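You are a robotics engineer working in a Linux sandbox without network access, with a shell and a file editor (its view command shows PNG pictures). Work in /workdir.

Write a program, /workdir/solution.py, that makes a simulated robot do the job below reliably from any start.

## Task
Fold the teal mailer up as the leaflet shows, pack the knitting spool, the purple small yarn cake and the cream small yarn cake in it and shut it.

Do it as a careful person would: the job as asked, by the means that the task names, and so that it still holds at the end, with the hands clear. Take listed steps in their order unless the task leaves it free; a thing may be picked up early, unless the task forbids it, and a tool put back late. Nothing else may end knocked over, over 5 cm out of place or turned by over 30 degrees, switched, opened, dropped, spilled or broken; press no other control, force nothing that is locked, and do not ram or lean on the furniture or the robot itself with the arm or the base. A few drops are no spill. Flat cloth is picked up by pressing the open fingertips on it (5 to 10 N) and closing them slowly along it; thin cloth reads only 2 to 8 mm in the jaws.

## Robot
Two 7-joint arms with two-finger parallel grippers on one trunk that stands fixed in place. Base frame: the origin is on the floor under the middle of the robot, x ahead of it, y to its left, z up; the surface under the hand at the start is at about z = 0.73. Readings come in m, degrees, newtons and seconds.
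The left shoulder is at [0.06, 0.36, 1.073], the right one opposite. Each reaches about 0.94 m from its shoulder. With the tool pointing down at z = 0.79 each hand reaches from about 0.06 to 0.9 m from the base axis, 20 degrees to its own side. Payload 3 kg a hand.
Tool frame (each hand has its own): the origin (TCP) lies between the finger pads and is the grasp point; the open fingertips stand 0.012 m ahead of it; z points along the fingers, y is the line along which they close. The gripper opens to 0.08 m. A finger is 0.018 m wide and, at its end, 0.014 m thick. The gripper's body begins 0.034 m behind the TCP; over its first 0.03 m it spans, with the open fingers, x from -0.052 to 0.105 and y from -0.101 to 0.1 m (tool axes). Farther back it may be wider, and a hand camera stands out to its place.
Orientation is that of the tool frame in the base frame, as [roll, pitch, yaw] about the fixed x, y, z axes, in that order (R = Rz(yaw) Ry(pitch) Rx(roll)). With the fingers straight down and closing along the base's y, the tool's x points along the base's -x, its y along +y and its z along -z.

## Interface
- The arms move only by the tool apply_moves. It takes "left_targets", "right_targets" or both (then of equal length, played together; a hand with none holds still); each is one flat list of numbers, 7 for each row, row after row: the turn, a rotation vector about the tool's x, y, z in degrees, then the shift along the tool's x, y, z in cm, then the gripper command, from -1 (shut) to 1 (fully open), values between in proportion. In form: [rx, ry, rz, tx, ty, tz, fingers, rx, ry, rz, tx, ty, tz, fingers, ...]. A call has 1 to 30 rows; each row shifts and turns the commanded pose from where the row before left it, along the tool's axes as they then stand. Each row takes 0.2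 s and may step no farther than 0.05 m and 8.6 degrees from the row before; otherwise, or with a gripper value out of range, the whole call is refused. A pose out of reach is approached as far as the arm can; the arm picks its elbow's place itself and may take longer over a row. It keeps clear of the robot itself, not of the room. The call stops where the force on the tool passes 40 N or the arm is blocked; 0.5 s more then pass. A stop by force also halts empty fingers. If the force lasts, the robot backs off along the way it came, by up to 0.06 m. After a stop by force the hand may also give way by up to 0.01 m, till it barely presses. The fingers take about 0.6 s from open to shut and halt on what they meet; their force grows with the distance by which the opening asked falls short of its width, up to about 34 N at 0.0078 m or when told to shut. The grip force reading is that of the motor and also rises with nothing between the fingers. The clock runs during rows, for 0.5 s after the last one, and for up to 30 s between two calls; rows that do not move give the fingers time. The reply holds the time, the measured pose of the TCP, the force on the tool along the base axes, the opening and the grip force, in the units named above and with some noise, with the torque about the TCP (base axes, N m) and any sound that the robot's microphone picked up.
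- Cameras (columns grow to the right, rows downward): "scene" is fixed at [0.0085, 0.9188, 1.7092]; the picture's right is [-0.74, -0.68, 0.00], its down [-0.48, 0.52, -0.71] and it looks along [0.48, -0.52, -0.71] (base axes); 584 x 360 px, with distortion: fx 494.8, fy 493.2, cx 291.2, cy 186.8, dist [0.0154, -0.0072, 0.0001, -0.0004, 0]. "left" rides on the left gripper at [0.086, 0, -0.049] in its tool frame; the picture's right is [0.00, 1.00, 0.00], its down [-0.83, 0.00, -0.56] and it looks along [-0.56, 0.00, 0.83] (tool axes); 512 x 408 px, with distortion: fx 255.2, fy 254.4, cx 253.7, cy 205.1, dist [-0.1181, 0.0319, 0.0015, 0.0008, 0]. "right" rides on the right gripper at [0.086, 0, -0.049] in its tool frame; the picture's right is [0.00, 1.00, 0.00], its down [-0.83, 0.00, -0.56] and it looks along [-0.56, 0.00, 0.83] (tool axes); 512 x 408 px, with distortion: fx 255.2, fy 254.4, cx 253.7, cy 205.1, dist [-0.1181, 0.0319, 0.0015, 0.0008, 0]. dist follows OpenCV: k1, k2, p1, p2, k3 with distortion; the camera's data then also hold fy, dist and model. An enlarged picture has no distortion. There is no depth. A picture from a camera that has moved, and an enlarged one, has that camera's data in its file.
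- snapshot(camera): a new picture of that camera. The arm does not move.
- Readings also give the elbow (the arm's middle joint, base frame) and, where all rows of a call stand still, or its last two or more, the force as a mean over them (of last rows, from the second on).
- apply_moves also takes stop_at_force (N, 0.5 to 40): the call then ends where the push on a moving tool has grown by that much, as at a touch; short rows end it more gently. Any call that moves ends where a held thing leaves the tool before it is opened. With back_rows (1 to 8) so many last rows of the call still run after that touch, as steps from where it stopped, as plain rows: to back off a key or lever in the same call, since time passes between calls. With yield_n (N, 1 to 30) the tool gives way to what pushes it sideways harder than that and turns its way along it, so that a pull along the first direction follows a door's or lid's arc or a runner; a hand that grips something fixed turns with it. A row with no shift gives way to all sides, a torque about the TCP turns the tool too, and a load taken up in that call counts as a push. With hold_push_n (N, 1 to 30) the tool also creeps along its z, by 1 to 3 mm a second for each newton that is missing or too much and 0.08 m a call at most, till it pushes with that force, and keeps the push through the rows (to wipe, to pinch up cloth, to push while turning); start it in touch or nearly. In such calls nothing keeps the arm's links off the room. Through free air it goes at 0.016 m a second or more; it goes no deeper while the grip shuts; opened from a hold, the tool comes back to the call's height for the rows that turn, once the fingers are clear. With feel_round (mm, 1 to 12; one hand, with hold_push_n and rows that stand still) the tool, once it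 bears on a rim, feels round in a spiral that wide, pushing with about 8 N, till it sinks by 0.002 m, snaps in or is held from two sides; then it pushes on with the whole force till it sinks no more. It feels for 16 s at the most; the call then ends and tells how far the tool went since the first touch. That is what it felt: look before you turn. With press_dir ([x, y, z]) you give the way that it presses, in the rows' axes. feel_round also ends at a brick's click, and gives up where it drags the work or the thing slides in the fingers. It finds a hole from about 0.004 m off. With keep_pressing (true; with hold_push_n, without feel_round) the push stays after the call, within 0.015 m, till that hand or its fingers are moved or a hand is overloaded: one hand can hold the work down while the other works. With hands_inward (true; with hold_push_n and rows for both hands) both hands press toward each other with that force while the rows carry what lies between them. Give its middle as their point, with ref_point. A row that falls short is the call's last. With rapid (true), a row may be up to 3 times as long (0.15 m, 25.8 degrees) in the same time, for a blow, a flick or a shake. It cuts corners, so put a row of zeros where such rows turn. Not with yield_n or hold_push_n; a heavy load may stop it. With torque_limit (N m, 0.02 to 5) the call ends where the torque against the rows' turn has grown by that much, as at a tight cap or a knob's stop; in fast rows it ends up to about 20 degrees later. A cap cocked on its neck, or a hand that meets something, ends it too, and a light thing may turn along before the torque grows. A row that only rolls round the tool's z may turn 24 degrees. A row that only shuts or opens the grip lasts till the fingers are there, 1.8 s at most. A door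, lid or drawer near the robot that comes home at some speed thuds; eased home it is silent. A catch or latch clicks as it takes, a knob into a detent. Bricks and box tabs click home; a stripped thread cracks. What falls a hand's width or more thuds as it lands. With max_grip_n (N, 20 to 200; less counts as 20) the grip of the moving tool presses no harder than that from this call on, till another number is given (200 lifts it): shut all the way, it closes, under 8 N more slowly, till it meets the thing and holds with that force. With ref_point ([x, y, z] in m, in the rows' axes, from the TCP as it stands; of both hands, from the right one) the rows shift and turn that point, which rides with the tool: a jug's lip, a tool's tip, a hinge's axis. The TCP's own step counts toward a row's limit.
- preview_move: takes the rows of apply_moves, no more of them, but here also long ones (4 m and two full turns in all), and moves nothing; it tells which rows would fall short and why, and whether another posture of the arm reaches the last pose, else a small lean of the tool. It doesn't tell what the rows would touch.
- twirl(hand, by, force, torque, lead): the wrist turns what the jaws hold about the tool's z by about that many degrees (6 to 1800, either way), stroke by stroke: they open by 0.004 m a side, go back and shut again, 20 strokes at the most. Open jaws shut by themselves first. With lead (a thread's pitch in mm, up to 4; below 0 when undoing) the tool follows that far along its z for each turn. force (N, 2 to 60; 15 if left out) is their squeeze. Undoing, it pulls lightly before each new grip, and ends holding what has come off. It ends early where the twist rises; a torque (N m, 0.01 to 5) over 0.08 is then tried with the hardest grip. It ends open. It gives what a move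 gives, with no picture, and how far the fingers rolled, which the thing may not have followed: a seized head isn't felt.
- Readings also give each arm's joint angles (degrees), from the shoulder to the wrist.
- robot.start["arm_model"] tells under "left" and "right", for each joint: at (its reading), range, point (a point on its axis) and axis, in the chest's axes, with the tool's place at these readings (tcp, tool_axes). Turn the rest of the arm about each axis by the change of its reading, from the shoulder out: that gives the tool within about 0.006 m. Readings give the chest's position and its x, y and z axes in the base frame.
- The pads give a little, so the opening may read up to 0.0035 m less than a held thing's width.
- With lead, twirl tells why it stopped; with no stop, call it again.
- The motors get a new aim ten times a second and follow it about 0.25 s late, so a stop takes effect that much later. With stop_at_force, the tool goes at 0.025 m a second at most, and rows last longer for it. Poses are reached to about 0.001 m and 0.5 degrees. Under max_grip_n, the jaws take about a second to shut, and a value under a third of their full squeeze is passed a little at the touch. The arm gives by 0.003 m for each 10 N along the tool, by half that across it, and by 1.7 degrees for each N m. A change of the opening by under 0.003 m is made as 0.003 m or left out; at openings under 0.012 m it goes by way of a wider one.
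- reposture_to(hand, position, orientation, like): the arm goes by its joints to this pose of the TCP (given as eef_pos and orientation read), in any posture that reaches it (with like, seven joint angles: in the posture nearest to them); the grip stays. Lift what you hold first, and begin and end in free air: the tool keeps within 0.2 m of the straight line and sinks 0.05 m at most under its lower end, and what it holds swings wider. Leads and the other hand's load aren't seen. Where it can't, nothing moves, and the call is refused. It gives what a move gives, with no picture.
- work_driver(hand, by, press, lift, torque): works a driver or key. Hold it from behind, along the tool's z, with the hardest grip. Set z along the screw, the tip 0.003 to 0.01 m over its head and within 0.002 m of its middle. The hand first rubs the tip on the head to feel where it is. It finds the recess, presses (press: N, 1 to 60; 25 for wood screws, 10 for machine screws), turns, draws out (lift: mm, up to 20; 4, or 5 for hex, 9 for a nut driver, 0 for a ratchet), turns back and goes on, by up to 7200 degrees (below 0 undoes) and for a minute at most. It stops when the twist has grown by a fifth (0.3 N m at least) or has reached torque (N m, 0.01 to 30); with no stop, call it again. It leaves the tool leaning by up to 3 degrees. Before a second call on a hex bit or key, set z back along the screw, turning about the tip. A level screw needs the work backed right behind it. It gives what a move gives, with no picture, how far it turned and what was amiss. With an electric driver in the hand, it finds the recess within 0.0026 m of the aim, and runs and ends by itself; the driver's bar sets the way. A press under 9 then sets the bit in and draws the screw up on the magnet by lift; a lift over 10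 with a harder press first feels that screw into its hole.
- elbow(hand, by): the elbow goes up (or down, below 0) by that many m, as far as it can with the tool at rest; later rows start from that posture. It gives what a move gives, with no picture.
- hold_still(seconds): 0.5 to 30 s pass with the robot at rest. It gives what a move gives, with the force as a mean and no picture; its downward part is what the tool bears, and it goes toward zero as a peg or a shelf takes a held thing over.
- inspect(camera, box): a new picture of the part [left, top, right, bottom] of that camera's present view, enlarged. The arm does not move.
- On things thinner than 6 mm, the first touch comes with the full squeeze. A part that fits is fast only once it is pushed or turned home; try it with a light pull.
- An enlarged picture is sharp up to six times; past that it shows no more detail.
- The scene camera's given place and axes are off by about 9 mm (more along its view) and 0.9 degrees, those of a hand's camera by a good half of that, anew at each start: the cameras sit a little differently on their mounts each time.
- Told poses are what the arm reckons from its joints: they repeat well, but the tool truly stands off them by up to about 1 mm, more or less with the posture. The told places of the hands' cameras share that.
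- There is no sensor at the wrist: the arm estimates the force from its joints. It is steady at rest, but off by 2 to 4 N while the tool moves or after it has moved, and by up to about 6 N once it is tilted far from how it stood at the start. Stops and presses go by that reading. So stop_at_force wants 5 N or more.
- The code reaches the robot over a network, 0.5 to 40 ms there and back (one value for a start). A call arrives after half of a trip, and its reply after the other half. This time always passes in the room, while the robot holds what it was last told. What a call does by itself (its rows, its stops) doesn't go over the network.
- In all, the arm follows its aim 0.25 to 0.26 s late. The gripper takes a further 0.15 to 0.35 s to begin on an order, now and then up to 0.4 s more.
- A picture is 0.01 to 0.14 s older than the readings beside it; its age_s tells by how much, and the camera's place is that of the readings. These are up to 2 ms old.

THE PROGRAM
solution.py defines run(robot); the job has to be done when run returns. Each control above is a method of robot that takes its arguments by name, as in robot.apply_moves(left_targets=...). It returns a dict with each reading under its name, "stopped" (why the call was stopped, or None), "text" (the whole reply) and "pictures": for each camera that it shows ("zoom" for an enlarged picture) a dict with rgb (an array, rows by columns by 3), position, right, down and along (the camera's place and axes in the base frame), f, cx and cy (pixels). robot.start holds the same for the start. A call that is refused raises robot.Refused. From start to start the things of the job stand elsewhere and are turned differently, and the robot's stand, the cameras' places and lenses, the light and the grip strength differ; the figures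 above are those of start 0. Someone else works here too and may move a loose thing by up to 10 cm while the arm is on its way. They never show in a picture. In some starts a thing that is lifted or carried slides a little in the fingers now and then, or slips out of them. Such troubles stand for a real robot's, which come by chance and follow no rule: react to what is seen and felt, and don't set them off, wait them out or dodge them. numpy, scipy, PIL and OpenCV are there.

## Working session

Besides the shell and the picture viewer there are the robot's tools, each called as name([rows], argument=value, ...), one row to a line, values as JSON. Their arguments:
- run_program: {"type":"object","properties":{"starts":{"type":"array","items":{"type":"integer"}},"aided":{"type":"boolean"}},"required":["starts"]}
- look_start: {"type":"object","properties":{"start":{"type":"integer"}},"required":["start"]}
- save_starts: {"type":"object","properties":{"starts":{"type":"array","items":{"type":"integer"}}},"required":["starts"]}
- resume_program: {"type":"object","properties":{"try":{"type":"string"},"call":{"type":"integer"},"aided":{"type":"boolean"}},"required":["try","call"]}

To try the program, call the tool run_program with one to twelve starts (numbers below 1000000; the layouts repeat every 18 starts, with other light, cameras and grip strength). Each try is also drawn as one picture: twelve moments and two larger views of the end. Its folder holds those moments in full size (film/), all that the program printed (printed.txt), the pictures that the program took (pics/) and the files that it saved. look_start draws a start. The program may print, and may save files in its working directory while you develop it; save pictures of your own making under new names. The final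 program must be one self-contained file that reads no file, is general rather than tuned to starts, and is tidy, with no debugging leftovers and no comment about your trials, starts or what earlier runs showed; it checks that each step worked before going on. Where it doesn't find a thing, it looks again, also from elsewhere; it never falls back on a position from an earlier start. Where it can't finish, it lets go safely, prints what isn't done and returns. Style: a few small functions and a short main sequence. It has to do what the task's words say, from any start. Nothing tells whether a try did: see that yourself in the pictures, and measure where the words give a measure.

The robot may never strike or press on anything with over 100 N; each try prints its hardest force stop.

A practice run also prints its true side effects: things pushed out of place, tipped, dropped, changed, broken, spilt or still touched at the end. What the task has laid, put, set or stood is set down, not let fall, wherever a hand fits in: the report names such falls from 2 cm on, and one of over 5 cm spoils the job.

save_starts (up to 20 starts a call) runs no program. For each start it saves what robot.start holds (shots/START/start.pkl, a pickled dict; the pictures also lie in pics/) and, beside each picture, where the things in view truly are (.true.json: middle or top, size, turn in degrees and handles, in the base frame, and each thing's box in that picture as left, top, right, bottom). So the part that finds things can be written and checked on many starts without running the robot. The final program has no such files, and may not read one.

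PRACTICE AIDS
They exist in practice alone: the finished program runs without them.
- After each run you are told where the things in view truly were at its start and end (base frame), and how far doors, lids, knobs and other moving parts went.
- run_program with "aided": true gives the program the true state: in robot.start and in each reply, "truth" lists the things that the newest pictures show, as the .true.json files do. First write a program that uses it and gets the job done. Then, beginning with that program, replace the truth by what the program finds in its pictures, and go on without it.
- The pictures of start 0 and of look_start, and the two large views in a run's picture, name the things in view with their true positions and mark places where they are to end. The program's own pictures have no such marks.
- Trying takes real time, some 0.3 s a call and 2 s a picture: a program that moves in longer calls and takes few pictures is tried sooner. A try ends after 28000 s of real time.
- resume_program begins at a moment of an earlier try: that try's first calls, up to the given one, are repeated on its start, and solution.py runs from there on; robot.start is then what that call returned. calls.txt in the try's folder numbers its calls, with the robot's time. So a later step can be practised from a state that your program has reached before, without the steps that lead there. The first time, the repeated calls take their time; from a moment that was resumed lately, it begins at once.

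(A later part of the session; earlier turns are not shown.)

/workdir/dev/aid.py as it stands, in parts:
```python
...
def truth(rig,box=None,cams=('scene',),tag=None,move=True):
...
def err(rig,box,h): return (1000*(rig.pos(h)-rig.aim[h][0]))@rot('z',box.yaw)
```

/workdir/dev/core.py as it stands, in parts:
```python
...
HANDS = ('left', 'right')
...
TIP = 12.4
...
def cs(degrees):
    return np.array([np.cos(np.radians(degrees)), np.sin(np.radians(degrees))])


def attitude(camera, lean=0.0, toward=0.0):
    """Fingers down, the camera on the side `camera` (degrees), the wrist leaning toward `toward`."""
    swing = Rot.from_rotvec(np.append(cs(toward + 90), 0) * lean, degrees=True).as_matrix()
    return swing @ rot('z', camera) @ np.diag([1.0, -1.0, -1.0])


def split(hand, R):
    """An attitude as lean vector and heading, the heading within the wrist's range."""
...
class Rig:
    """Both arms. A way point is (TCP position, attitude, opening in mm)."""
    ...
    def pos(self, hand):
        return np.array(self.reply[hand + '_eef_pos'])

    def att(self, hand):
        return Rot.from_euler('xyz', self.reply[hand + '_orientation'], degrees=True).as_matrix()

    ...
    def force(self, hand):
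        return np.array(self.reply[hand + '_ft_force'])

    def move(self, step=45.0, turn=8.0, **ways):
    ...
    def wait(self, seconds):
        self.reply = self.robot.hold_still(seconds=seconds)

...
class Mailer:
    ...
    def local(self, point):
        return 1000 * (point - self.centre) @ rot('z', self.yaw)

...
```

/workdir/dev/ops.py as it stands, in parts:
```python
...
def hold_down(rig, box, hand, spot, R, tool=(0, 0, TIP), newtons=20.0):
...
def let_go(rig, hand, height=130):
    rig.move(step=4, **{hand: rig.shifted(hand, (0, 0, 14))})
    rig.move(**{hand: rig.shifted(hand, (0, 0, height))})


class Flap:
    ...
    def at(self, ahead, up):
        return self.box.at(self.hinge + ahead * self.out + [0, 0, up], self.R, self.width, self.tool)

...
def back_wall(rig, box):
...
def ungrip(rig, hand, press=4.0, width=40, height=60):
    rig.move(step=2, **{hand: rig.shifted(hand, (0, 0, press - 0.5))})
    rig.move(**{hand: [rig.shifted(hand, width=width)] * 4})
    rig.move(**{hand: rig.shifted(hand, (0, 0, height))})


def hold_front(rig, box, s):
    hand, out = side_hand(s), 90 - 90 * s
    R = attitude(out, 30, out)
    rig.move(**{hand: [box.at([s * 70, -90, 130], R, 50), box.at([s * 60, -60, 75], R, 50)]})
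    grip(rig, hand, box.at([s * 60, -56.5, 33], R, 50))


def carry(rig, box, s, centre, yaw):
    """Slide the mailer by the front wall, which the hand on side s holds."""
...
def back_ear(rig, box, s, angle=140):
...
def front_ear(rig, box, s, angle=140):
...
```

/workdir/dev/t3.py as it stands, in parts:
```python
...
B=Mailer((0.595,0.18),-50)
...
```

```bash
cd /workdir; cat dev/ops.py; cat dev/r1.py; cat dev/mk.sh
```

```text
def drag(rig, box, centre, yaw):
    R, spot = attitude(180), (-120, 0)
    hold_down(rig, box, 'left', spot, R, newtons=10)
    z = box.local(rig.aim['left'][0])[2] - TIP
    start, goal = np.append(box.centre[:2], box.yaw), np.append(centre, yaw)
    way = []
    for x, y, turn in np.linspace(start, goal, int(abs(goal - start)[2] / 4) + 2):
        box.centre[:2], box.yaw = (x, y), turn
        way.append(box.at([*spot, z], R, 80))
    rig.move(left=way, step=12)
    let_go(rig, 'left')


def hold_down(rig, box, hand, spot, R, tool=(0, 0, TIP), newtons=20.0):
    rig.move(**{hand: [box.at([*spot, 110], R, 80, tool), box.at([*spot, 16], R, 80, tool)]})
    rig.move(step=4, **{hand: box.at([*spot, 8], R, 80, tool)})
    free = rig.force(hand)[2]
    rig.move(step=3, **{hand: box.at([*spot, -1], R, 80, tool)})
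    for _ in range(3):
        missing = newtons - (rig.force(hand)[2] - free)
        if abs(missing) < 2.5:
            break
        rig.move(step=3, **{hand: rig.shifted(hand, (0, 0, -np.clip(missing / 3, -4, 4)))})
    print('press', hand, rig.force(hand), round(free, 1), box.local(rig.aim[hand][0] + rig.aim[hand][1] @ tool / 1000), err(rig, box, hand))


def let_go(rig, hand, height=130):
    rig.move(step=4, **{hand: rig.shifted(hand, (0, 0, 14))})
    rig.move(**{hand: rig.shifted(hand, (0, 0, height))})


class Flap:
    """A panel that lies flat and turns up about a crease, worked by the outer face of one finger."""

    def __init__(self, box, hand, hinge, out, length, camera, width):
        self.box, self.hand, self.length, self.width = box, hand, length, width
        self.hinge, self.out, self.R = np.array([*hinge, 1.3]), np.append(cs(out), 0), attitude(camera)
        self.tool = (0, -np.sign(self.R[:, 1] @ self.out) * (width / 2 + 14), TIP)

    def at(self, ahead, up):
        return self.box.at(self.hinge + ahead * self.out + [0, 0, up], self.R, self.width, self.tool)

    def arc(self, angle, squeeze=0.0, below=0.0):
        c, s = cs(angle)
        if angle > 90:
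            return self.at((self.length - below) * c + 1.3 * s - squeeze, (self.length - below) * s - 1.3 * c)
        return self.at((self.length - squeeze) * c + 1.3 * s, (self.length - squeeze) * s - 1.3 * c - below)


def prise(rig, flap, angle, squeeze, curl=0.0):
    """Lift a flat panel by the friction of a finger on its edge."""
    hand, length = flap.hand, flap.length
    rig.move(**{hand: flap.at(length + 8, 110)})
    rig.move(**{hand: flap.at(length + 8, 6)})
    rig.move(step=3, **{hand: [flap.at(length + 4, -2.3), flap.at(length - squeeze, -2.3)]})
    steps = np.linspace(0, angle, int(np.radians(angle) * length / 5) + 2)[1:]
    rig.move(step=8, **{hand: [flap.arc(a, squeeze + curl * a / angle) for a in steps]})
    log('prised')
    rig.move(step=8, **{hand: [flap.arc(angle - 8, -2), flap.arc(angle - 15, -10), flap.arc(angle / 3, -20)]})
    log('released')


def fold_over(rig, flap, start, angle, seconds):
    hand = flap.hand
    rig.move(**{hand: flap.arc(start, -14, 9)})
    steps = np.linspace(start, angle, int((angle - start) / 7) + 2)
    rig.move(step=40, **{hand: [flap.arc(a, 1.5, 9) for a in steps]})
    if seconds:
        rig.wait(seconds)
    log('over')
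    rig.move(step=40, **{hand: [flap.arc(a, -3, 9) for a in np.arange(angle - 8, 0.4 * angle, -10)]})
    log('released')


def front_wall(rig, box):
    hold_down(rig, box, 'left', (-30, 35), attitude(-90, 40, 90), (-8, 0, TIP))
    log('held', True)
    flap = Flap(box, 'right', (38, -56.5), -90, 54.5, 0, 80)
    prise(rig, flap, 70, 6.5)
    fold_over(rig, flap, 28, 150, 6)
    rig.move(right=[flap.at(45, 45), flap.at(80, 150)])
    let_go(rig, 'left')


def raise_lid(rig, box):
    rig.move(left=box.at([25, 278, 150], attitude(180), 0))
    hold_down(rig, box, 'right', (180, 0), attitude(0, 15, 0), (3, 0, TIP))
    log('held', True)
    flap = Flap(box, 'left', (25, 111.5), 90, 158.5, 180, 0)
    rig.move(left=flap.at(166.5, 6))
    rig.move(step=3, left=[flap.at(162.5, -2.3), flap.at(153.5, -2.3)])
    rig.move(step=8, left=[flap.arc(a, 5) for a in np.linspace(0, 30, 17)[1:]])
    log('prised')
    rig.move(step=15, left=[flap.arc(22, 0), flap.arc(14, -6), flap.at(168, 8)])
    log('released')
    flap = Flap(box, 'left', (25, 56.5), 90, 213.5, 180, 0)
    rig.move(step=3, left=[flap.at(216, 6), flap.at(209, 6)])
    rig.move(step=25, left=[flap.arc(a, np.interp(a, [0, 40], [4, 5]), 12) for a in np.arange(7, 113, 5)])
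    log('up')
    rig.move(step=40, left=[flap.arc(a, -3, 12) for a in range(104, 43, -8)] + [flap.arc(42, -45)])


def back_wall(rig, box):
    def way(v, z, lean): return box.at([0, v, z], attitude(90, lean, 90), 0, (-8, 0, TIP))
    rig.move(left=[way(265, 140, -5), way(240, 70, 8), way(190, 50, 22), way(140, 44, 30)])
    log('behind')
    arc = [way(56.5 + 46 * c + 1.3 * s - 1.5, 1.3 + 46 * s - 1.3 * c, 30) for a in range(80, 153, 6) for c, s in [cs(a)]]
    rig.move(left=arc, step=12)
    log('over')
    let_go(rig, 'right', 80)
    log('holder off')

    def under(a, r=128): c, s = cs(a); return box.at([20, 11 + r * c, 33 + r * s], attitude(-90, 40, -90), 0, (-7, 0, TIP))
    rig.move(right=[box.at([170, -130, 110], attitude(-45, 10, -90), 0), under(168, 200), under(172)])
    rig.move(right=[under(a) for a in range(164, 99, -8)], step=25)
    rig.wait(2)
    log('lid over')
    rig.move(left=arc[::-1] + [way(100, 48, 30), way(190, 60, 20)], step=12)
    rig.move(right=box.at([150, -150, 180], attitude(-90), 80), left=way(230, 230, -5))
    log('end', True)


def side_hand(s):
    return 'right' if s > 0 else 'left'


def grip(rig, hand, way, press=4.0):
    """Shut on a standing wall and press it onto the table."""
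    p, R, _ = way
    rig.move(**{hand: way})
    rig.move(**{hand: [(p, R, 0)] * 4})
    rig.move(step=2, **{hand: rig.shifted(hand, (0, 0, -press))})


def ungrip(rig, hand, press=4.0, width=40, height=60):
    rig.move(step=2, **{hand: rig.shifted(hand, (0, 0, press - 0.5))})
    rig.move(**{hand: [rig.shifted(hand, width=width)] * 4})
    rig.move(**{hand: rig.shifted(hand, (0, 0, height))})


def hold_front(rig, box, s):
    hand, out = side_hand(s), 90 - 90 * s
    R = attitude(out, 30, out)
    rig.move(**{hand: [box.at([s * 70, -90, 130], R, 50), box.at([s * 60, -60, 75], R, 50)]})
    grip(rig, hand, box.at([s * 60, -56.5, 33], R, 50))


def carry(rig, box, s, centre, yaw):
    """Slide the mailer by the front wall, which the hand on side s holds."""
    hand = side_hand(s)
    rig.move(step=2, **{hand: rig.shifted(hand, (0, 0, 4))})
    p, R, w = rig.aim[hand]
    spot, R = box.local(p), rot('z', -box.yaw) @ R
    start, goal, way = np.append(box.centre[:2], box.yaw), np.append(centre, yaw), []
    for x, y, turn in np.linspace(start, goal, int(abs(goal - start)[2] / 6) + 2):
        box.centre[:2], box.yaw = (x, y), turn
        way.append(box.at(spot, R, w, (0, 0, 0)))
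    rig.move(step=20, **{hand: way})
    rig.move(step=2, **{hand: rig.shifted(hand, (0, 0, -4))})


def back_ear(rig, box, s, angle=140):
    hand = side_hand(s)

    def way(a, gap=0.0, z=30.0, r=38.0):
        heading = 90 - s * (90 + min(a, 90))
        c, n = cs(a)
        corner = np.clip((a - 90) / 10, 0, 1)
        point = [s * (90 + r * c + (1.3 + gap) * n), 56.5 - r * n + (1.3 + gap) * c, z]
        return box.at(point, attitude(heading, 30, heading), 80, (-7 * corner, s * 54, TIP))
    rig.move(**{hand: [way(0, 15, 150, 90), way(0, 15, 32, 70), way(0, 15)]})
    rig.move(step=15, **{hand: [way(a) for a in np.linspace(0, angle, 15)]})
    rig.wait(2)
    log('ear over')
    rig.move(step=15, **{hand: [way(a) for a in np.arange(angle - 10, 89, -10)] + [way(90, 25), way(90, 25, 75)]})
    log('ear released')


def front_ear(rig, box, s, angle=140):
    hand = side_hand(s)

    def way(a, gap=0.0, z=28.0, r=38.0):
        c, n = cs(a)
        off = 1.3 + gap + 7 * abs(n) + 8.6 * abs(c)
        point = [s * (90 + r * c + off * n), -56.5 + r * n - off * c, z]
        return box.at(point, attitude(-90), 80, (0, s * 47, TIP))
    rig.move(**{hand: [way(0, 20, 80), way(0, 20)]})
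    rig.move(step=15, **{hand: [way(a) for a in np.linspace(0, angle, 15)]})
    rig.wait(2)
    log('ear over')
    rig.move(step=15, **{hand: [way(a) for a in np.arange(angle - 10, 89, -10)] + [way(90, 25), way(90, 25, 75)]})
    log('ear released')


def side_wall(rig, box, s):
    hand = side_hand(s)
    flap = Flap(box, hand, (s * 93.4, 0), 90 - 90 * s, 114.3, -90, 40)
    rig.move(**{hand: [flap.at(122.3, 90), flap.at(122.3, 6)]})
    rig.move(step=3, **{hand: [flap.at(118.3, -2.3), flap.at(109.3, -2.3)]})
    rig.move(step=8, **{hand: [flap.arc(a, 5 + a / 14) for a in np.linspace(0, 35, 15)[1:]]})
    log('prised')
    rig.move(step=15, **{hand: [flap.arc(27, 0), flap.arc(18, -6), flap.at(122, 6)]})
    log('released')
    rig.move(step=3, **{hand: [flap.at(117, 3), flap.at(108, 3)]})

    def way(outer, bend, r, lean, width, push=0.0):
        """The inboard fingertip on the inner wall, r from its crease."""
        u, z = np.array([93.4, 1.3]) + 54.9 * cs(outer) + 6.7 * cs(outer + bend / 2) \
            + r * cs(outer + bend) + (1.3 - push) * cs(outer + bend - 90)
        corner = 14 * np.clip((outer + bend - 180 + lean + 5) / 10, 0, 1)
        return box.at([s * u, 0, z], attitude(-90, lean, 90 - 90 * s), width, (0, s * (width / 2 + 14 - corner), TIP))
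    rig.move(step=15, **{hand: [flap.arc(a, np.interp(a, [15, 100], [6, 9]), 11) for a in np.arange(15, 101, 5)]})
    log('up')
    for b0, b1 in ((45, 90), (90, 120), (120, 150), (150, 180)):
        rig.move(step=8, **{hand: [way(91, b, np.interp(b, [45, 90, 120, 180], [43, 36, 28, 36]),
                                       np.interp(b, [45, 80, 120, 170], [0, 20, 15, 0]),
                                       np.interp(b, [90, 105, 120, 150, 180], [42, 40, 35, 27, 8]), 1)
                                   for b in np.arange(b0, b1 + 1, 5)]})
        log(b1)
def run(robot):
    global log
    rig=Rig(robot); B=box=truth(rig,tag='start')
    def log(tag,move=False): truth(rig,B,tag=tag,move=move)
    raise_lid(rig,B); back_wall(rig,B)
    rig.move(left=B.at([-150,200,230],attitude(180),80))
    rig.move(left=B.at([-220,-20,200],attitude(180),80))
    hold_front(rig,B,-1); log('held',True)
    carry(rig,B,-1,(0.585,0.26),-90); log('carried',True)
    rig.move(right=B.at([200,60,180],attitude(0),80))
    back_ear(rig,B,1,150); front_ear(rig,B,1,150)
#!/bin/sh
cd /workdir; cat dev/core.py dev/aid.py dev/ops.py "$1" > solution.py; python -m py_compile solution.py
```

```bash
cd /workdir; cat dev/sim.py; cat dev/t2.py
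```

```text
"""Local stand-in: blank + two floating compliant hands. Same call interface as the robot (subset)."""
import numpy as np, mujoco, cv2
from scipy.spatial.transform import Rotation as Rot
from scipy.spatial import ConvexHull
T=2.6
def rect(a,b,c,d): return [(a,c),(b,c),(b,d),(a,d)]
def panels():
    # name,parent,origin(mm, flat mailer frame),axis,polygon(flat frame),crease length
    P=[('base',None,(0,0),None,rect(-93.4,93.4,-56.5,56.5),0)]
    P.append(('front wall','base',(0,-56.5),(-1,0,0),rect(-90.5,90.5,-111,-56.5),181))
    P.append(('back wall','base',(0,56.5),(1,0,0),rect(-90.5,90.5,56.5,111.5),181))
    P.append(('lid','back wall',(0,111.5),(1,0,0),rect(-82,82,111.5,221.2),164))
    P.append(('tuck flap','lid',(0,221.2),(1,0,0),[(-77.5,221.2),(77.5,221.2),(77.5,250),(72,264),(57,270),(-57,270),(-72,264),(-77.5,250)],155))
    for s,n in((1,'right'),(-1,'left')):
        m=lambda Q:[(s*a,b) for a,b in Q]; ax=(0,-s,0)
        for t,w in((-1,'front'),(1,'back')):
            P.append((f'{n} {w} ear',f'{w} wall',(s*90,t*85),ax,[(s*a,t*b) for a,b in[(90,59.5),(139,59.5),(142,62.5),(142,95),(116,109),(90,110)]],50))
        P.append((f'{n} outer wall','base',(s*93.4,0),ax,m(rect(93.4,148.3,-58,58)),113))
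        P.append((f'{n} wall top',f'{n} outer wall',(s*148.3,0),ax,m(rect(148.3,155,-54,54)),108))
        P.append((f'{n} inner wall',f'{n} wall top',(s*155,0),ax,m([(155,-54),(207.7,-51),(207.7,51),(155,54)]),108))
        P.append((f'{n} lid wing','lid',(s*81.9,165),ax,m([(81.9,114.5),(92,117.5),(100,124.5),(114,142.5),(124,163.5),(127,180),(126,196),(81.9,213.5)]),99))
    return P
def mesh(name,V): return f'<mesh name="{name}" vertex="{" ".join("%.6f"%(x/1000) for v in V for x in v)}"/>'
def sym(L): return [(sx*x,y,z) for x,y,z in L for sx in(1,-1)]
FINGER={'tip':sym([(6,0.3,12.4),(6,13,12.4),(8.6,0,10),(8.6,14,10),(6.5,14,11.6),(6.5,0,11.9),(8.7,0,-5.6),(8.7,14,-5.6)]),
 'mid':sym([(8.7,8,-5.6),(8.7,14,-5.6),(10.5,17,-22.6),(10.5,25,-22.6)]),
 'root':sym([(10.5,10,-20),(10.5,25,-22.6),(10.5,10,-34),(10.5,25,-34)])}
def box(a,b,c,d,e,f): return [(x,y,z) for x in(a,b) for y in(c,d) for z in(e,f)]
def cube(c,h,tilt): 
    R=Rot.from_euler('y',tilt,degrees=True).as_matrix(); return [np.array(c)+R@np.array(v) for v in box(-h,h,-h,h,-h,h)]
HAND={'body':sym([(x,s*y,z) for x,y,z in[(18,96,-33.6),(21,102,-42),(28,102,-85),(31,60,-100),(26,100,-100)] for s in(1,-1)]),
 'box':box(-52,-29,-14,14,-79,-39),'camera':cube((89,0,-59),13,-34),
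 'stalk':[(x+dx,y,z+dz) for x,z in((25,-85),(80,-63)) for dx,dz in((2,-6),(-2,6)) for y in(-6,6)],
 'wrist':[(50*np.cos(a),50*np.sin(a),z) for a in np.arange(12)*np.pi/6 for z in(-103,-260)]}
DOWN=np.diag([-1.,1,-1])
class Refused(Exception): pass
class Sim:
    Refused=Refused
    def __init__(s,c=(0.55,0.18),yaw=-45,mu=1.0,mu_card=0.4,mu_table=0.6,My=1.0,ratio=0.625,hard=0.15,preset=None,film=0):
        s.P=panels(); s.My=My; s.ratio=ratio; s.hard=hard; s.film=film; s.frames=[]
        A=[];D={p[0]:p for p in s.P}
        def body(p):
            n,par,o,ax,poly,L=p; po=D[par][2] if par else None
            A.append(mesh(n,[(a-o[0],b-o[1],z) for a,b in poly for z in(-T/2,T/2)]))
            if par is None: x=f'<body name="{n}" pos="{c[0]} {c[1]} {0.73+T/2000}" euler="0 0 {yaw}"><freejoint/>'
            else:
                rng='-100 100' if 'top' in n or 'inner' in n else '-150 185'
                x=f'<body name="{n}" pos="{(o[0]-po[0])/1000} {(o[1]-po[1])/1000} 0"><joint name="{n}" axis="{ax[0]} {ax[1]} 0" range="{rng}" armature="2e-5" damping="{L*1.5e-5}" solreffriction="0.004 1" solimpfriction="0.99 0.999 0.001"/>'
            x+=f'<geom name="{n}" type="mesh" mesh="{n}" density="190" friction="{mu_card}" contype="1" conaffinity="7"/>'
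            return x+''.join(body(q) for q in s.P if q[1]==n)+'</body>'
        X=body(s.P[0]); act=''
        for k,V in {**FINGER,**HAND}.items(): A.append(mesh('m'+k,V))
        for h,ct in(('left',2),('right',4)):
            att=f'contype="{ct}" conaffinity="{7-ct}" priority="2" density="0"'
            X+=f'<body name="{h}" gravcomp="1"><inertial pos="0 0 0" mass="2" diaginertia="0.02 0.02 0.02"/>'
            for i,a in enumerate(('1 0 0','0 1 0','0 0 1')):
                X+=f'<joint name="{h}{i}" type="slide" axis="{a}" frictionloss="1.2"/>'; act+=f'<position joint="{h}{i}" kp="2400" kv="140"/>'
            for i,a in enumerate(('1 0 0','0 1 0','0 0 1')):
                X+=f'<joint name="{h}{i+3}" axis="{a}"/>'; act+=f'<position joint="{h}{i+3}" kp="34" kv="1.6"/>'
            X+=f'<body name="{h}tool" quat="0 0 1 0">'+''.join(f'<geom name="{h} {k}" type="mesh" mesh="m{k}" friction="0.6" {att}/>' for k in HAND)
            for f,q in(('a','1 0 0 0'),('b','0 0 0 1')):
                X+=f'<body quat="{q}" gravcomp="1"><inertial pos="0 0 0" mass="0.1" diaginertia="1e-4 1e-4 1e-4"/><joint name="{h}{f}" type="slide" axis="0 1 0" range="0 0.04" armature="0.3"/>'
                X+=''.join(f'<geom name="{h} {k} {f}" type="mesh" mesh="m{k}" friction="{mu}" {att}/>' for k in FINGER)+'</body>'
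                act+=f'<position joint="{h}{f}" kp="8700" kv="150" forcerange="-34 34"/>'
            X+='</body></body>'
        xml=f'''<mujoco><option timestep="0.001" integrator="implicitfast" cone="elliptic" impratio="20"><flag multiccd="enable"/></option>
        <default><geom solref="0.004 1" solimp="0.97 0.995 0.001"/></default><asset>{"".join(A)}</asset><worldbody>
        <geom name="table" type="plane" size="2 2 1" pos="0 0 0.73" friction="{mu_table}" priority="1" contype="1" conaffinity="7"/>{X}</worldbody>
        <equality><joint joint1="lefta" joint2="leftb" solref="0.004 1"/><joint joint1="righta" joint2="rightb" solref="0.004 1"/></equality>
        <contact><exclude body1="left outer wall" body2="left inner wall"/><exclude body1="right outer wall" body2="right inner wall"/></contact><actuator>{act}</actuator></mujoco>'''
        s.m=m=mujoco.MjModel.from_xml_string(xml); s.d=d=mujoco.MjData(m)
        s.names=[p[0] for p in s.P[1:]]; s.L=np.array([p[5] for p in s.P[1:]])/1000
        s.j=np.array([m.joint(n).id for n in s.names]); s.q=m.jnt_qposadr[s.j]; s.v=m.jnt_dofadr[s.j]
        s.rest=np.zeros(len(s.j)); s.peak=np.zeros(len(s.j))
        for n,(peak,now) in (preset or {}).items():
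            for i,k in enumerate(s.names):
                if k.endswith(n): s.peak[i]=peak; s.rest[i]=ratio*(peak-18); d.qpos[s.q[i]]=np.radians(now)
        s.cmd={}; s.t=0; s.touch={}; s.near=(1,'')
        for h,p in(('left',(0.45,0.45,1.0)),('right',(0.45,-0.25,1.0))):
            s.cmd[h]=np.array(list(p)+[0,0,0,0.04,0.04]); a=m.jnt_qposadr[m.joint(h+'0').id]; d.qpos[a:a+8]=s.cmd[h]
        s.hulls=[]
        for g in range(1,m.ngeom):
            k=m.geom_dataid[g]; V=m.mesh_vert[m.mesh_vertadr[k]:m.mesh_vertadr[k]+m.mesh_vertnum[k]].astype(float); s.hulls.append((g,V,ConvexHull(V)))
        s.parts={h:[m.geom(f'{h} {k}').id for k in HAND]+[m.geom(f'{h} {k} {f}').id for k in FINGER for f in'ab'] for h in s.cmd}
        s.advance(0.3); s.start=s.reply()
    def law(s,dt):
        th=np.degrees(s.d.qpos[s.q]); s.peak=np.maximum(s.peak,np.abs(th))
        a=np.abs(th); sg=np.sign(th); full=np.maximum(s.ratio*(a-18),0.8*s.ratio*(a-15)).clip(0); quick=(0.8*s.ratio*(a-15)).clip(0)
        r=s.rest*sg; r=np.where((quick>r)&(quick>0),quick,r); r=np.where((full>r)&(full>0),r+(full-r)*dt/4,r); s.rest=np.where(sg==0,s.rest,r*sg)
        pk=np.maximum(s.peak,15); k=s.My*s.L*(1+s.hard*(pk-15)/75)/np.radians(pk-0.8*s.ratio*(pk-15))
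        s.m.jnt_stiffness[s.j]=k; s.m.qpos_spring[s.q]=np.radians(s.rest); s.m.dof_frictionloss[s.v]=k*np.radians(0.11*np.abs(s.rest))+1e-5
    def advance(s,sec,goal=None):
        n=int(round(sec/0.01)); c0={h:v.copy() for h,v in s.cmd.items()}
        for i in range(n):
            for h,v in (goal or {}).items():
                s.cmd[h][:6]=c0[h][:6]+(v[:6]-c0[h][:6])*(i+1)/n
                s.cmd[h][6:]+=np.clip(v[6:]-s.cmd[h][6:],-0.0007,0.0007)
            s.d.ctrl[:]=np.r_[s.cmd['left'],s.cmd['right']]; s.law(0.01); mujoco.mj_step(s.m,s.d,10); s.t+=0.01
            if i%5==0: s.watch()
            if s.film and int(s.t/s.film+1e-6)>int((s.t-0.01)/s.film+1e-6): s.frames.append(s.draw())
    def watch(s):
        f=np.zeros(6); S={}
        for i in range(s.d.ncon):
            c=s.d.contact[i]; a,b=s.m.geom(c.geom1).name,s.m.geom(c.geom2).name
            if 'table' in(a,b) and (a in s.names+['base'] or b in s.names+['base']): continue
            mujoco.mj_contactForce(s.m,s.d,i,f); k=' | '.join(sorted((a,b)))
            S[k]=S.get(k,0)+f[0]
        for k,v in S.items():
            if v>0.1: s.touch[k]=max(s.touch.get(k,0),v)
        if int(round(s.t*100))%20<5:
            for a in s.parts['left']:
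                for b in s.parts['right']:
                    x=mujoco.mj_geomDistance(s.m,s.d,a,b,0.06,None)
                    if 0<abs(x)<s.near[0] and x<0.06: s.near=(x,s.m.geom(a).name+' | '+s.m.geom(b).name)
    def report(s,tag=''):
        sh=lambda k:k.replace('left ','L').replace('right ','R').replace(' wall','').replace(' | ','|')
        print(f'[{tag}] t={s.t:.0f}',*[f'{sh(k)}={v}' for k,v in s.angles().items()],s.pose()); print('     ',*[f'{sh(k)}:{v:.1f}' for k,v in s.touch.items()],'hands %.0f %s'%(s.near[0]*1000,s.near[1])); s.touch={}; s.near=(1,'')
    def angles(s): return {n:int(round(np.degrees(s.d.qpos[q]))) for n,q in zip(s.names,s.q) if abs(s.d.qpos[q])>0.03}
    def pose(s):
        R=s.d.body('base').xmat.reshape(3,3); return [round(float(x),1) for x in list(s.d.qpos[:3]*1000)+[np.degrees(np.arctan2(R[1,0],R[0,0])),np.degrees(np.arccos(min(1,R[2,2])))]]
    def reply(s):
        r={'clock':round(s.t,1),'stopped':None,'text':'','pictures':{'left':None,'right':None,'scene':None}}
        for i,h in enumerate(('left','right')):
            b=s.d.body(h+'tool'); r[h+'_eef_pos']=list(b.xpos); r[h+'_orientation']=list(Rot.from_matrix(b.xmat.reshape(3,3)).as_euler('xyz',degrees=True))
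            r[h+'_ft_force']=list(-s.d.actuator_force[8*i:8*i+3]); r[h+'_gripper_width']=round(float(s.d.joint(h+'a').qpos[0]+s.d.joint(h+'b').qpos[0]),4); r[h+'_grasp_force']=float(-s.d.actuator_force[8*i+6])
        p=s.pose(); r['truth']=[dict(name='teal mailer',centre=[x/1000 for x in p[:3]],yaw=p[3],tilt=p[4])]+[dict(name='teal mailer '+n,now=round(float(np.degrees(s.d.qpos[q])),1),pivot=list(s.d.body(n).xpos)) for n,q in zip(s.names,s.q)]
        return r
    def apply_moves(s,left_targets=None,right_targets=None,**kw):
        W={h:np.reshape(t,(-1,7)) for h,t in(('left',left_targets),('right',right_targets)) if t is not None}; goal={}
        for k in range(len(next(iter(W.values())))):
            for h,w in W.items():
                v=s.cmd[h]; R=Rot.from_euler('XYZ',v[3:6]).as_matrix()@DOWN
                assert np.linalg.norm(w[k,3:6])<=5.001 and (np.linalg.norm(w[k,:3])<=8.601),w[k]
                p=v[:3]+R@w[k,3:6]/100; e=Rot.from_matrix(R@Rot.from_rotvec(w[k,:3],degrees=True).as_matrix()@DOWN.T).as_euler('XYZ')
                e[2]=v[5]+(e[2]-v[5]+np.pi)%(2*np.pi)-np.pi; g=(w[k,6]+1)*0.02-(0.004 if w[k,6]<-0.999 else 0); goal[h]=np.r_[p,e,g,g]
            s.advance(0.2,goal)
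        s.advance(0.5,goal); return s.reply()
    def hold_still(s,seconds): s.advance(seconds); return s.reply()
    def snapshot(s,camera): return s.reply()
    def draw(s,views=((1,0,0.0),(0,-1,0.0),(0.01,-0.2,1)),size=(330,270),scale=700):
        out=[]; B=s.d.body('base'); yaw=np.radians(s.pose()[3]); M=Rot.from_euler('z',yaw).as_matrix(); c=np.r_[B.xpos[:2],0.73]
        for e in getattr(s,'views',views):
            e=np.array(e,float); e/=np.linalg.norm(e); r=np.cross([0,0,1],e); r/=np.linalg.norm(r); up=np.cross(e,r); W,H=size
            zb=np.full((H,W),-9.0); im=np.full((H,W,3),245,np.uint8); cy=H-12 if e[2]<0.3 else H*0.6
            for g,V,h in s.hulls:
                Rg=M.T@s.d.geom_xmat[g].reshape(3,3); Q=V@Rg.T+M.T@(s.d.geom_xpos[g]-c); N=h.equations[:,:3]@Rg.T
                x=W/2+scale*Q@r; y=cy-scale*Q@up; z=Q@e; n=s.m.geom(g).name
                col=np.array((150,160,30) if n in s.names+['base'] else (90,90,230) if n.startswith('left') else (230,140,90))
                if 'ear' in n or 'wing' in n: col=np.array((60,190,150))
                for f,nn in zip(h.simplices,N):
                    if nn@e<1e-3: continue
                    x0,x1,y0,y1=max(int(x[f].min()),0),min(int(x[f].max())+2,W),max(int(y[f].min()),0),min(int(y[f].max())+2,H)
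                    if x0>=x1 or y0>=y1: continue
                    mk=np.zeros((y1-y0,x1-x0),np.uint8); cv2.fillConvexPoly(mk,np.int32(np.c_[x[f]-x0,y[f]-y0]*16),1,shift=4)
                    yy,xx=np.mgrid[y0:y1,x0:x1]; zz=np.clip(z[f[0]]-((xx-x[f[0]])*(nn@r)-(yy-y[f[0]])*(nn@up))/scale/(nn@e),z[f].min(),z[f].max())
                    k=(mk>0)&(zz>zb[y0:y1,x0:x1]); zb[y0:y1,x0:x1][k]=zz[k]; im[y0:y1,x0:x1][k]=col*(0.55+0.45*abs(nn@(e*0.6+up*0.7+r*0.39)))
            out.append(im)
        im=np.vstack(out); cv2.putText(im,'%.1f'%s.t,(3,14),0,0.5,(0,0,0)); return im
    def save(s,name,n=5):
        F=s.frames; idx=np.linspace(0,len(F)-1,min(n,len(F))).round().astype(int); cv2.imwrite(name,np.hstack([F[i] for i in idx]))
import sys,time; sys.path.insert(0,'dev'); from sim import Sim
for f in('core','aid','ops'): exec(open(f'dev/{f}.py').read())
s=Sim(film=0,preset={'front wall':(145,83),'back wall':(148,85),'right back ear':(137,72),'right front ear':(137,72)}); rig=Rig(s); B=truth(rig)
s.views=((0,-1,0.0),)
def log(t): s.report(t); s.frames.append(s.draw(scale=1100,size=(330,230)))
rig.move(left=B.at([-250,0,200],attitude(180),80))
hold_front(rig,B,-1); log('held')
side_wall(rig,B,1); s.save('v/a.png',8)
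```

```bash
cd /workdir; cut -c1-220 runs/027_start2/printed.txt | head -12; echo; cut -c1-220 runs/026_start2/printed.txt | tail -12; ls runs/027_start2 runs/027_start2/film
```

```text
>> start t 56.8 ([0.6, 0.184, 0.731], -48.7, 0) fw=82.7 F [1.6 0.7 1.6] [-0.7 -0.8  0. ] w 80.0 80.0
press right [-6.9 -1.1 19.6] 0.1 [180.    0.   -7.6] [ 0.1  0.8 11.1]
>> held t 67.6 ([0.601, 0.184, 0.732], -48.7, 0) fw=82.7 F [ 0.8 -1.4 -1.6] [-3.7 -5.9 19.6] w 0.0 80.0
>> prised t 74.7 ([0.6, 0.182, 0.732], -48.7, 0) fw=82.7 lid=16.9 tf=6.4 F [-3.7  7.   1.5] [-2.  -4.5 18.7] w 0.0 80.0
>> released t 76.7 ([0.601, 0.183, 0.732], -48.7, 0) fw=82.7 tf=1.0 F [ 0.1 -2.5 -0.4] [-1.7 -3.6 19.2] w 0.0 80.0
>> up t 83.3 ([0.601, 0.183, 0.732], -48.7, 0) fw=82.7 F [-0.2 -1.7 -1.4] [-1.9 -3.2 18.4] w 0.0 80.0
>> behind t 90.2 ([0.601, 0.183, 0.732], -48.7, 0) tf=1.0 F [1.7 0.6 0.9] [-1.4 -1.9 18.2] w 0.0 80.0
>> over t 94.6 ([0.601, 0.183, 0.732], -48.7, 0) fw=82.7 F [1.4 0.1 2. ] [-1.2 -2.6 18.4] w 0.0 80.0
>> holder off t 97.0 ([0.6, 0.184, 0.732], -48.7, 0) fw=82.7 F [1.7 0.4 0.8] [-0.6 -0.  -0.7] w 0.0 80.0
>> lid over t 107.4 ([0.6, 0.184, 0.732], -48.7, 0) fw=82.7 F [ 1.4 -0.1 -0.3] [-1.   0.1 -2.4] w 0.0 0.0
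>> end t 115.1 ([0.6, 0.184, 0.732], -48.7, 0) fw=82.7 tf=1.0 F [-0.4 -1.  -0.8] [-1.3 -0.6 -0.7] w 0.0 80.0
>> held t 126.8 ([0.6, 0.183, 0.732], -48.7, 1) fw=90.8 F [ 0.2 -2.3 10.8] [-0.4  0.9 -0.9] w 2.8 80.0

  File "<frozen runpy>", line 88, in _run_code
  File "solution.py", line 364, in run
    raise_lid(rig,B); back_wall(rig,B)
    ~~~~~~~~~^^^^^^^
  File "solution.py", line 234, in raise_lid
    rig.move(step=25, left=[flap.arc(a, np.interp(a, [0, 40], [3, 4]), 12) for a in np.arange(7, 118, 5)])
    ~~~~~~~~^^^^^^^^^^^^^^^^^^^^^^^^^^^^^^^^^^^^^^^^^^^^^^^^^^^^^^^^^^^^^^^^^^^^^^^^^^^^^^^^^^^^^^^^^^^^^^
  File "solution.py", line 84, in move
    raise Trouble(self.reply['stopped'] or short[0])
<run_path>.Trouble: left hand out of reach, approached as far as the arm can: row 23 (row 23: the arm would meet the other arm; short by 0.009 m and 0.0 degrees)
runs/027_start2:
calls.txt
film
film.png
pics
printed.txt
solution.py

runs/027_start2/film:
00_0s.png
01_22s.png
02_43s.png
03_62s.png
04_75s.png
05_83s.png
06_90s.png
07_102s.png
08_115s.png
09_141s.png
10_154s.png
11_157s.png
```

View /workdir/start0/pics/000_scene.png

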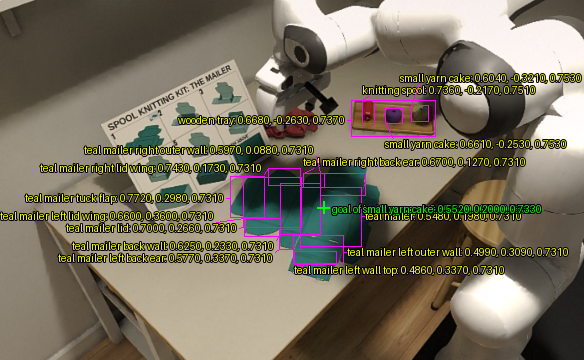

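```bash
cd /workdir; tail -8 runs/023_start0/calls.txt | cut -c1-150; python - <<'E'
import re
s=open('dev/ops.py').read()
a=s.index('def back_wall'); b=s.index('def side_hand')
s=s[:a]+'''def back_wall(rig, box, angle=168):
    def way(v, z, lean): return box.at([0, v, z], attitude(90, lean, 90), 0, (-8, 0, TIP))
    rig.move(left=[way(265, 140, -5), way(240, 70, 8), way(190, 50, 22), way(140, 44, 30)])
    arc = [way(56.5 + 46 * c + 1.3 * s - 1.5, 1.3 + 46 * s - 1.3 * c, 30) for a in np.linspace(80, angle, 14) for c, s in [cs(a)]]
    rig.move(left=arc, step=12)
    log('over')
    rig.move(left=arc[::-1] + [way(100, 48, 30), way(190, 60, 20)], step=20)
    rig.move(left=way(230, 230, -5))
    let_go(rig, 'right')
    log('end', True)


'''+s[b:]
s=s.replace("    print('press', hand, rig.force(hand), round(free, 1), box.local(rig.aim[hand][0] + rig.aim[hand][1] @ tool / 1000), err(rig, box, hand))\n","")
open('dev/ops.py','w').write(s)
E
cat > dev/r1.py <<'E'
def run(robot):
    global log
    rig=Rig(robot); B=box=truth(rig,tag='start')
    def log(tag,move=False): truth(rig,B,tag=tag,move=move)
    for h in HANDS: print(B.local(rig.pos(h)), split(h,rig.att(h)))
    hold_down(rig, box, 'right', (180, 0), attitude(0, 15, 0), (3, 0, TIP))
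    back_wall(rig,B)
    rig.move(left=B.at([-150,200,230],attitude(180),80))
    rig.move(left=B.at([-220,-20,200],attitude(180),80))
    hold_front(rig,B,-1); log('held',True)
    carry(rig,B,-1,(0.465,0.26),-90); log('carried',True)
    rig.move(right=B.at([200,60,180],attitude(0),80))
    back_ear(rig,B,1,150); front_ear(rig,B,1,150)
    ungrip(rig,'left'); rig.move(left=B.at([-200,0,180],attitude(180),80))
    rig.move(right=B.at([160,-60,150],attitude(0),80)); log('swap',True)
    hold_front(rig,B,1); log('held',True)
    back_ear(rig,B,-1,150); front_ear(rig,B,-1,150); log('ears',True)
E
dev/mk.sh dev/r1.py; cat dev/t3.py; cat dev/dry.py
```

```text
71 105.3 s hold_still
72 105.4 s snapshot
73 109.5 s apply_moves
74 109.5 s snapshot
75 110.6 s apply_moves
76 112.7 s apply_moves
77 113.8 s apply_moves
78 113.8 s snapshot
import sys; sys.path.insert(0,'dev'); from dry import Dry
for f in('core','aid','ops'): exec(open(f'dev/{f}.py').read())
s=Dry(); rig=Rig(s); log=lambda t,m=0:s.report(t)
B=Mailer((0.595,0.18),-50)
raise_lid(rig,B); back_wall(rig,B)
"""Kinematics-only stand-in: reports the wrist's reach per logged stage."""
import numpy as np
from scipy.spatial.transform import Rotation as Rot
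def reach(h,p,R):
    S=np.array([0.06,0.36 if h=='left' else -0.36,1.073]); d=p-0.2104*R[:,2]-S; z=d@R[:,2]; rho=np.linalg.norm(d-z*R[:,2])
    return np.hypot(rho-0.088,z)
class Dry:
    def __init__(s):
        s.P={'left':[np.array([0.6,0.25,1.05]),np.diag([-1.,1,-1]),80],'right':[np.array([0.5,-0.25,1.0]),np.diag([-1.,1,-1]),80]}; s.t=0; s.m={}; s.start=s.reply()
    def reply(s):
        r={'clock':s.t,'stopped':None,'text':''}
        for h,(p,R,w) in s.P.items():
            r[h+'_eef_pos']=p; r[h+'_orientation']=Rot.from_matrix(R).as_euler('xyz',degrees=True); r[h+'_gripper_width']=w/1000; r[h+'_ft_force']=[0,0,0]
        return r
    def apply_moves(s,left_targets=None,right_targets=None,**k):
        for h,t in(('left',left_targets),('right',right_targets)):
            if t is None: continue
            for w in np.reshape(t,(-1,7)):
                p,R,_=s.P[h]; s.P[h]=[p+R@w[3:6]/100,R@Rot.from_rotvec(w[:3],degrees=True).as_matrix(),40*(w[6]+1)]
                s.m[h]=max(s.m.get(h,0),reach(h,*s.P[h][:2]))
        s.t+=0.5+0.2*len(left_targets or right_targets)/7; return s.reply()
    def hold_still(s,seconds): s.t+=seconds; return s.reply()
    def report(s,tag): print(tag,round(s.t),{h:round(float(v),3) for h,v in s.m.items()},'<<<<' if max(s.m.values(),default=0)>0.705 else ''); s.m={}
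```

resume_program(try="runs/023_start0", call=77, aided=true)

```text
start 0: the program crashed; ended at 126 s after 8 calls; force stops 1, the hardest at 48 N; side effects: kit box back is still touched; kit box right inner is still touched; picture: runs/028_start0/film.png
truly, at the start (base frame, m): teal mailer middle [0.548, 0.198, 0.731], turned -66.0 degrees; knitting spool middle [0.736, -0.217, 0.751], turned 124.0 degrees; teal mailer inside top [0.552, 0.2, 0.733], turned -66.0 degrees; small yarn cake middle [0.661, -0.253, 0.753], turned -56.0 degrees; small yarn cake middle [0.604, -0.321, 0.753], turned -16.0 degrees; wooden tray middle [0.668, -0.263, 0.737], turned 124.0 degrees; teal mailer back wall middle [0.625, 0.233, 0.731], turned to -0.0 degrees (shut 90.0, open 0.0); teal mailer lid middle [0.7, 0.266, 0.731], turned to -0.0 degrees (shut 90.0, open 0.0); teal mailer left back ear middle [0.577, 0.337, 0.731], turned to 0.0 degrees (shut 90.0, open 0.0); teal mailer left lid wing middle [0.66, 0.36, 0.731], turned to 0.0 degrees (shut 90.0, open 0.0); teal mailer left outer wall middle [0.499, 0.309, 0.731], turned to -0.0 degrees (shut 90.0, open 0.0); teal mailer right back ear middle [0.67, 0.127, 0.731], turned to 0.0 degrees (shut 90.0, open 0.0); teal mailer right lid wing middle [0.743, 0.173, 0.731], turned to 0.0 degrees (shut 90.0, open 0.0); teal mailer left wall top middle [0.486, 0.337, 0.731], turned to 0.0 degrees (shut 90.0, open 0.0); teal mailer tuck flap middle [0.772, 0.298, 0.731], turned to -0.0 degrees (shut 90.0, open 0.0); teal mailer right outer wall middle [0.597, 0.088, 0.731], turned to -0.0 degrees (shut 90.0, open 0.0)
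truly, at the end (base frame, m): teal mailer middle [0.521, 0.188, 0.731], turned -46.0 degrees; knitting spool middle [0.736, -0.217, 0.751], turned 124.0 degrees; teal mailer inside top [0.524, 0.191, 0.733], turned -46.0 degrees; teal mailer right inner wall middle [0.648, 0.057, 0.732], turned to 0.1 degrees (shut 90.0, open 0.0); teal mailer back wall middle [0.546, 0.212, 0.748], turned to 143.0 degrees (shut 90.0, open 0.0); teal mailer right wall top middle [0.627, 0.079, 0.732], turned to -0.1 degrees (shut 90.0, open 0.0); teal mailer right outer wall middle [0.605, 0.101, 0.732], turned to 0.0 degrees (shut 90.0, open 0.0); teal mailer right back ear middle [0.629, 0.134, 0.753], turned to -16.4 degrees (shut 90.0, open 0.0); teal mailer lid middle [0.494, 0.162, 0.786], turned to 14.3 degrees (shut 90.0, open 0.0); teal mailer right front ear middle [0.558, 0.064, 0.757], turned to -0.8 degrees (shut 90.0, open 0.0); teal mailer right lid wing middle [0.564, 0.087, 0.786], turned to 0.0 degrees (shut 90.0, open 0.0); teal mailer front wall middle [0.478, 0.146, 0.758], turned to 82.7 degrees (shut 90.0, open 0.0); teal mailer left back ear middle [0.471, 0.297, 0.753], turned to -16.4 degrees (shut 90.0, open 0.0); teal mailer left lid wing middle [0.422, 0.234, 0.786], turned to -0.0 degrees (shut 90.0, open 0.0); teal mailer left outer wall middle [0.437, 0.275, 0.732], turned to 0.0 degrees (shut 90.0, open 0.0); teal mailer left front ear middle [0.398, 0.229, 0.757], turned to -0.8 degrees (shut 90.0, open 0.0)
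truly, parts that move: teal mailer back wall turns from 90 (shut) to 0 (open) degrees: -0 at the start, -0 to 143.2 on the way, 143 at the end; teal mailer lid turns from 90 (shut) to 0 (open) degrees: -0 at the start, -0 to 14.6 on the way, 14.3 at the end; teal mailer left back ear turns from 90 (shut) to 0 (open) degrees: 0 at the start, -16.4 to 0 on the way, -16.4 at the end; teal mailer left lid wing turns from 90 (shut) to 0 (open) degrees: 0 at the start, 0 to 0 on the way, -0 at the end; teal mailer left outer wall turns from 90 (shut) to 0 (open) degrees: -0 at the start, -0 to -0 on the way, 0 at the end; teal mailer right back ear turns from 90 (shut) to 0 (open) degrees: 0 at the start, -16.4 to 0 on the way, -16.4 at the end; teal mailer right lid wing turns from 90 (shut) to 0 (open) degrees: 0 at the start, 0 to 0 on the way, 0 at the end; teal mailer left wall top turns from 90 (shut) to 0 (open) degrees: 0 at the start, 0 to 0 on the way, 0 at the end
>> start t 113.8 ([0.519, 0.191, 0.731], -46.2, 0) bw=85.5 fw=82.8 lbe=-7.0 lid=14.6 rbe=-7.0 tf=1.4 F [-1.5 -0.3 -0.8] [ 1.5  0.7 -0.6] w 0.0 79.9
[  2.6 204.9 157.4] [-13.9  14.8  42.8]
[180.7  -1.7 150.2] [ 11.   10.2 312.8]
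Traceback (most recent call last):
  File "solution.py", line 354, in run
    back_wall(rig,B)
    ~~~~~~~~~^^^^^^^
  File "solution.py", line 243, in back_wall
    rig.move(left=arc, step=12)
    ~~~~~~~~^^^^^^^^^^^^^^^^^^^
  File "solution.py", line 84, in move
    raise Trouble(self.reply['stopped'] or short[0])
<run_path>.Trouble: stopped in row 20 (left hand): the force on the tool passed its limit at 48 N (the readings are from after the stop); the commanded pose is now the measured one
```

```bash
cd /workdir; python - <<'E'
s=open('dev/ops.py').read()
a=s.index('def back_wall'); b=s.index('def side_hand')
s=s[:a]+'''def back_wall(rig, box, angle=143):
    def way(v, z, lean): return box.at([0, v, z], attitude(90, lean, 90), 0, (-8, 0, TIP))
    rig.move(left=[way(265, 140, -5), way(240, 70, 8), way(190, 50, 22), way(140, 44, 30)])
    arc = [way(56.5 + 46 * c + 1.3 * s - 1.5, 1.3 + 46 * s - 1.3 * c, 30) for a in np.linspace(80, angle, 11) for c, s in [cs(a)]]
    rig.move(left=arc, step=12)
    log('over')
    let_go(rig, 'right', 80)

    def under(a, r=128): c, s = cs(a); return box.at([20, 13 + r * c, 35 + r * s], attitude(-90, 40, -90), 0, (-7, 0, TIP))
    rig.move(right=[box.at([170, -130, 110], attitude(-45, 10, -90), 0), under(168, 200), under(172)])
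    rig.move(right=[under(a) for a in range(164, 99, -8)], step=25)
    rig.wait(2)
    log('lid over', True)
    rig.move(left=arc[::-1] + [way(100, 48, 30), way(190, 60, 20)], step=12)
    rig.move(right=box.at([150, -150, 180], attitude(-90), 80), left=way(230, 230, -5))
    log('end', True)


'''+s[b:]
open('dev/ops.py','w').write(s)
E
sed -i '/for h in HANDS: print/d' dev/r1.py; dev/mk.sh dev/r1.py
```

```text
(no output)
```

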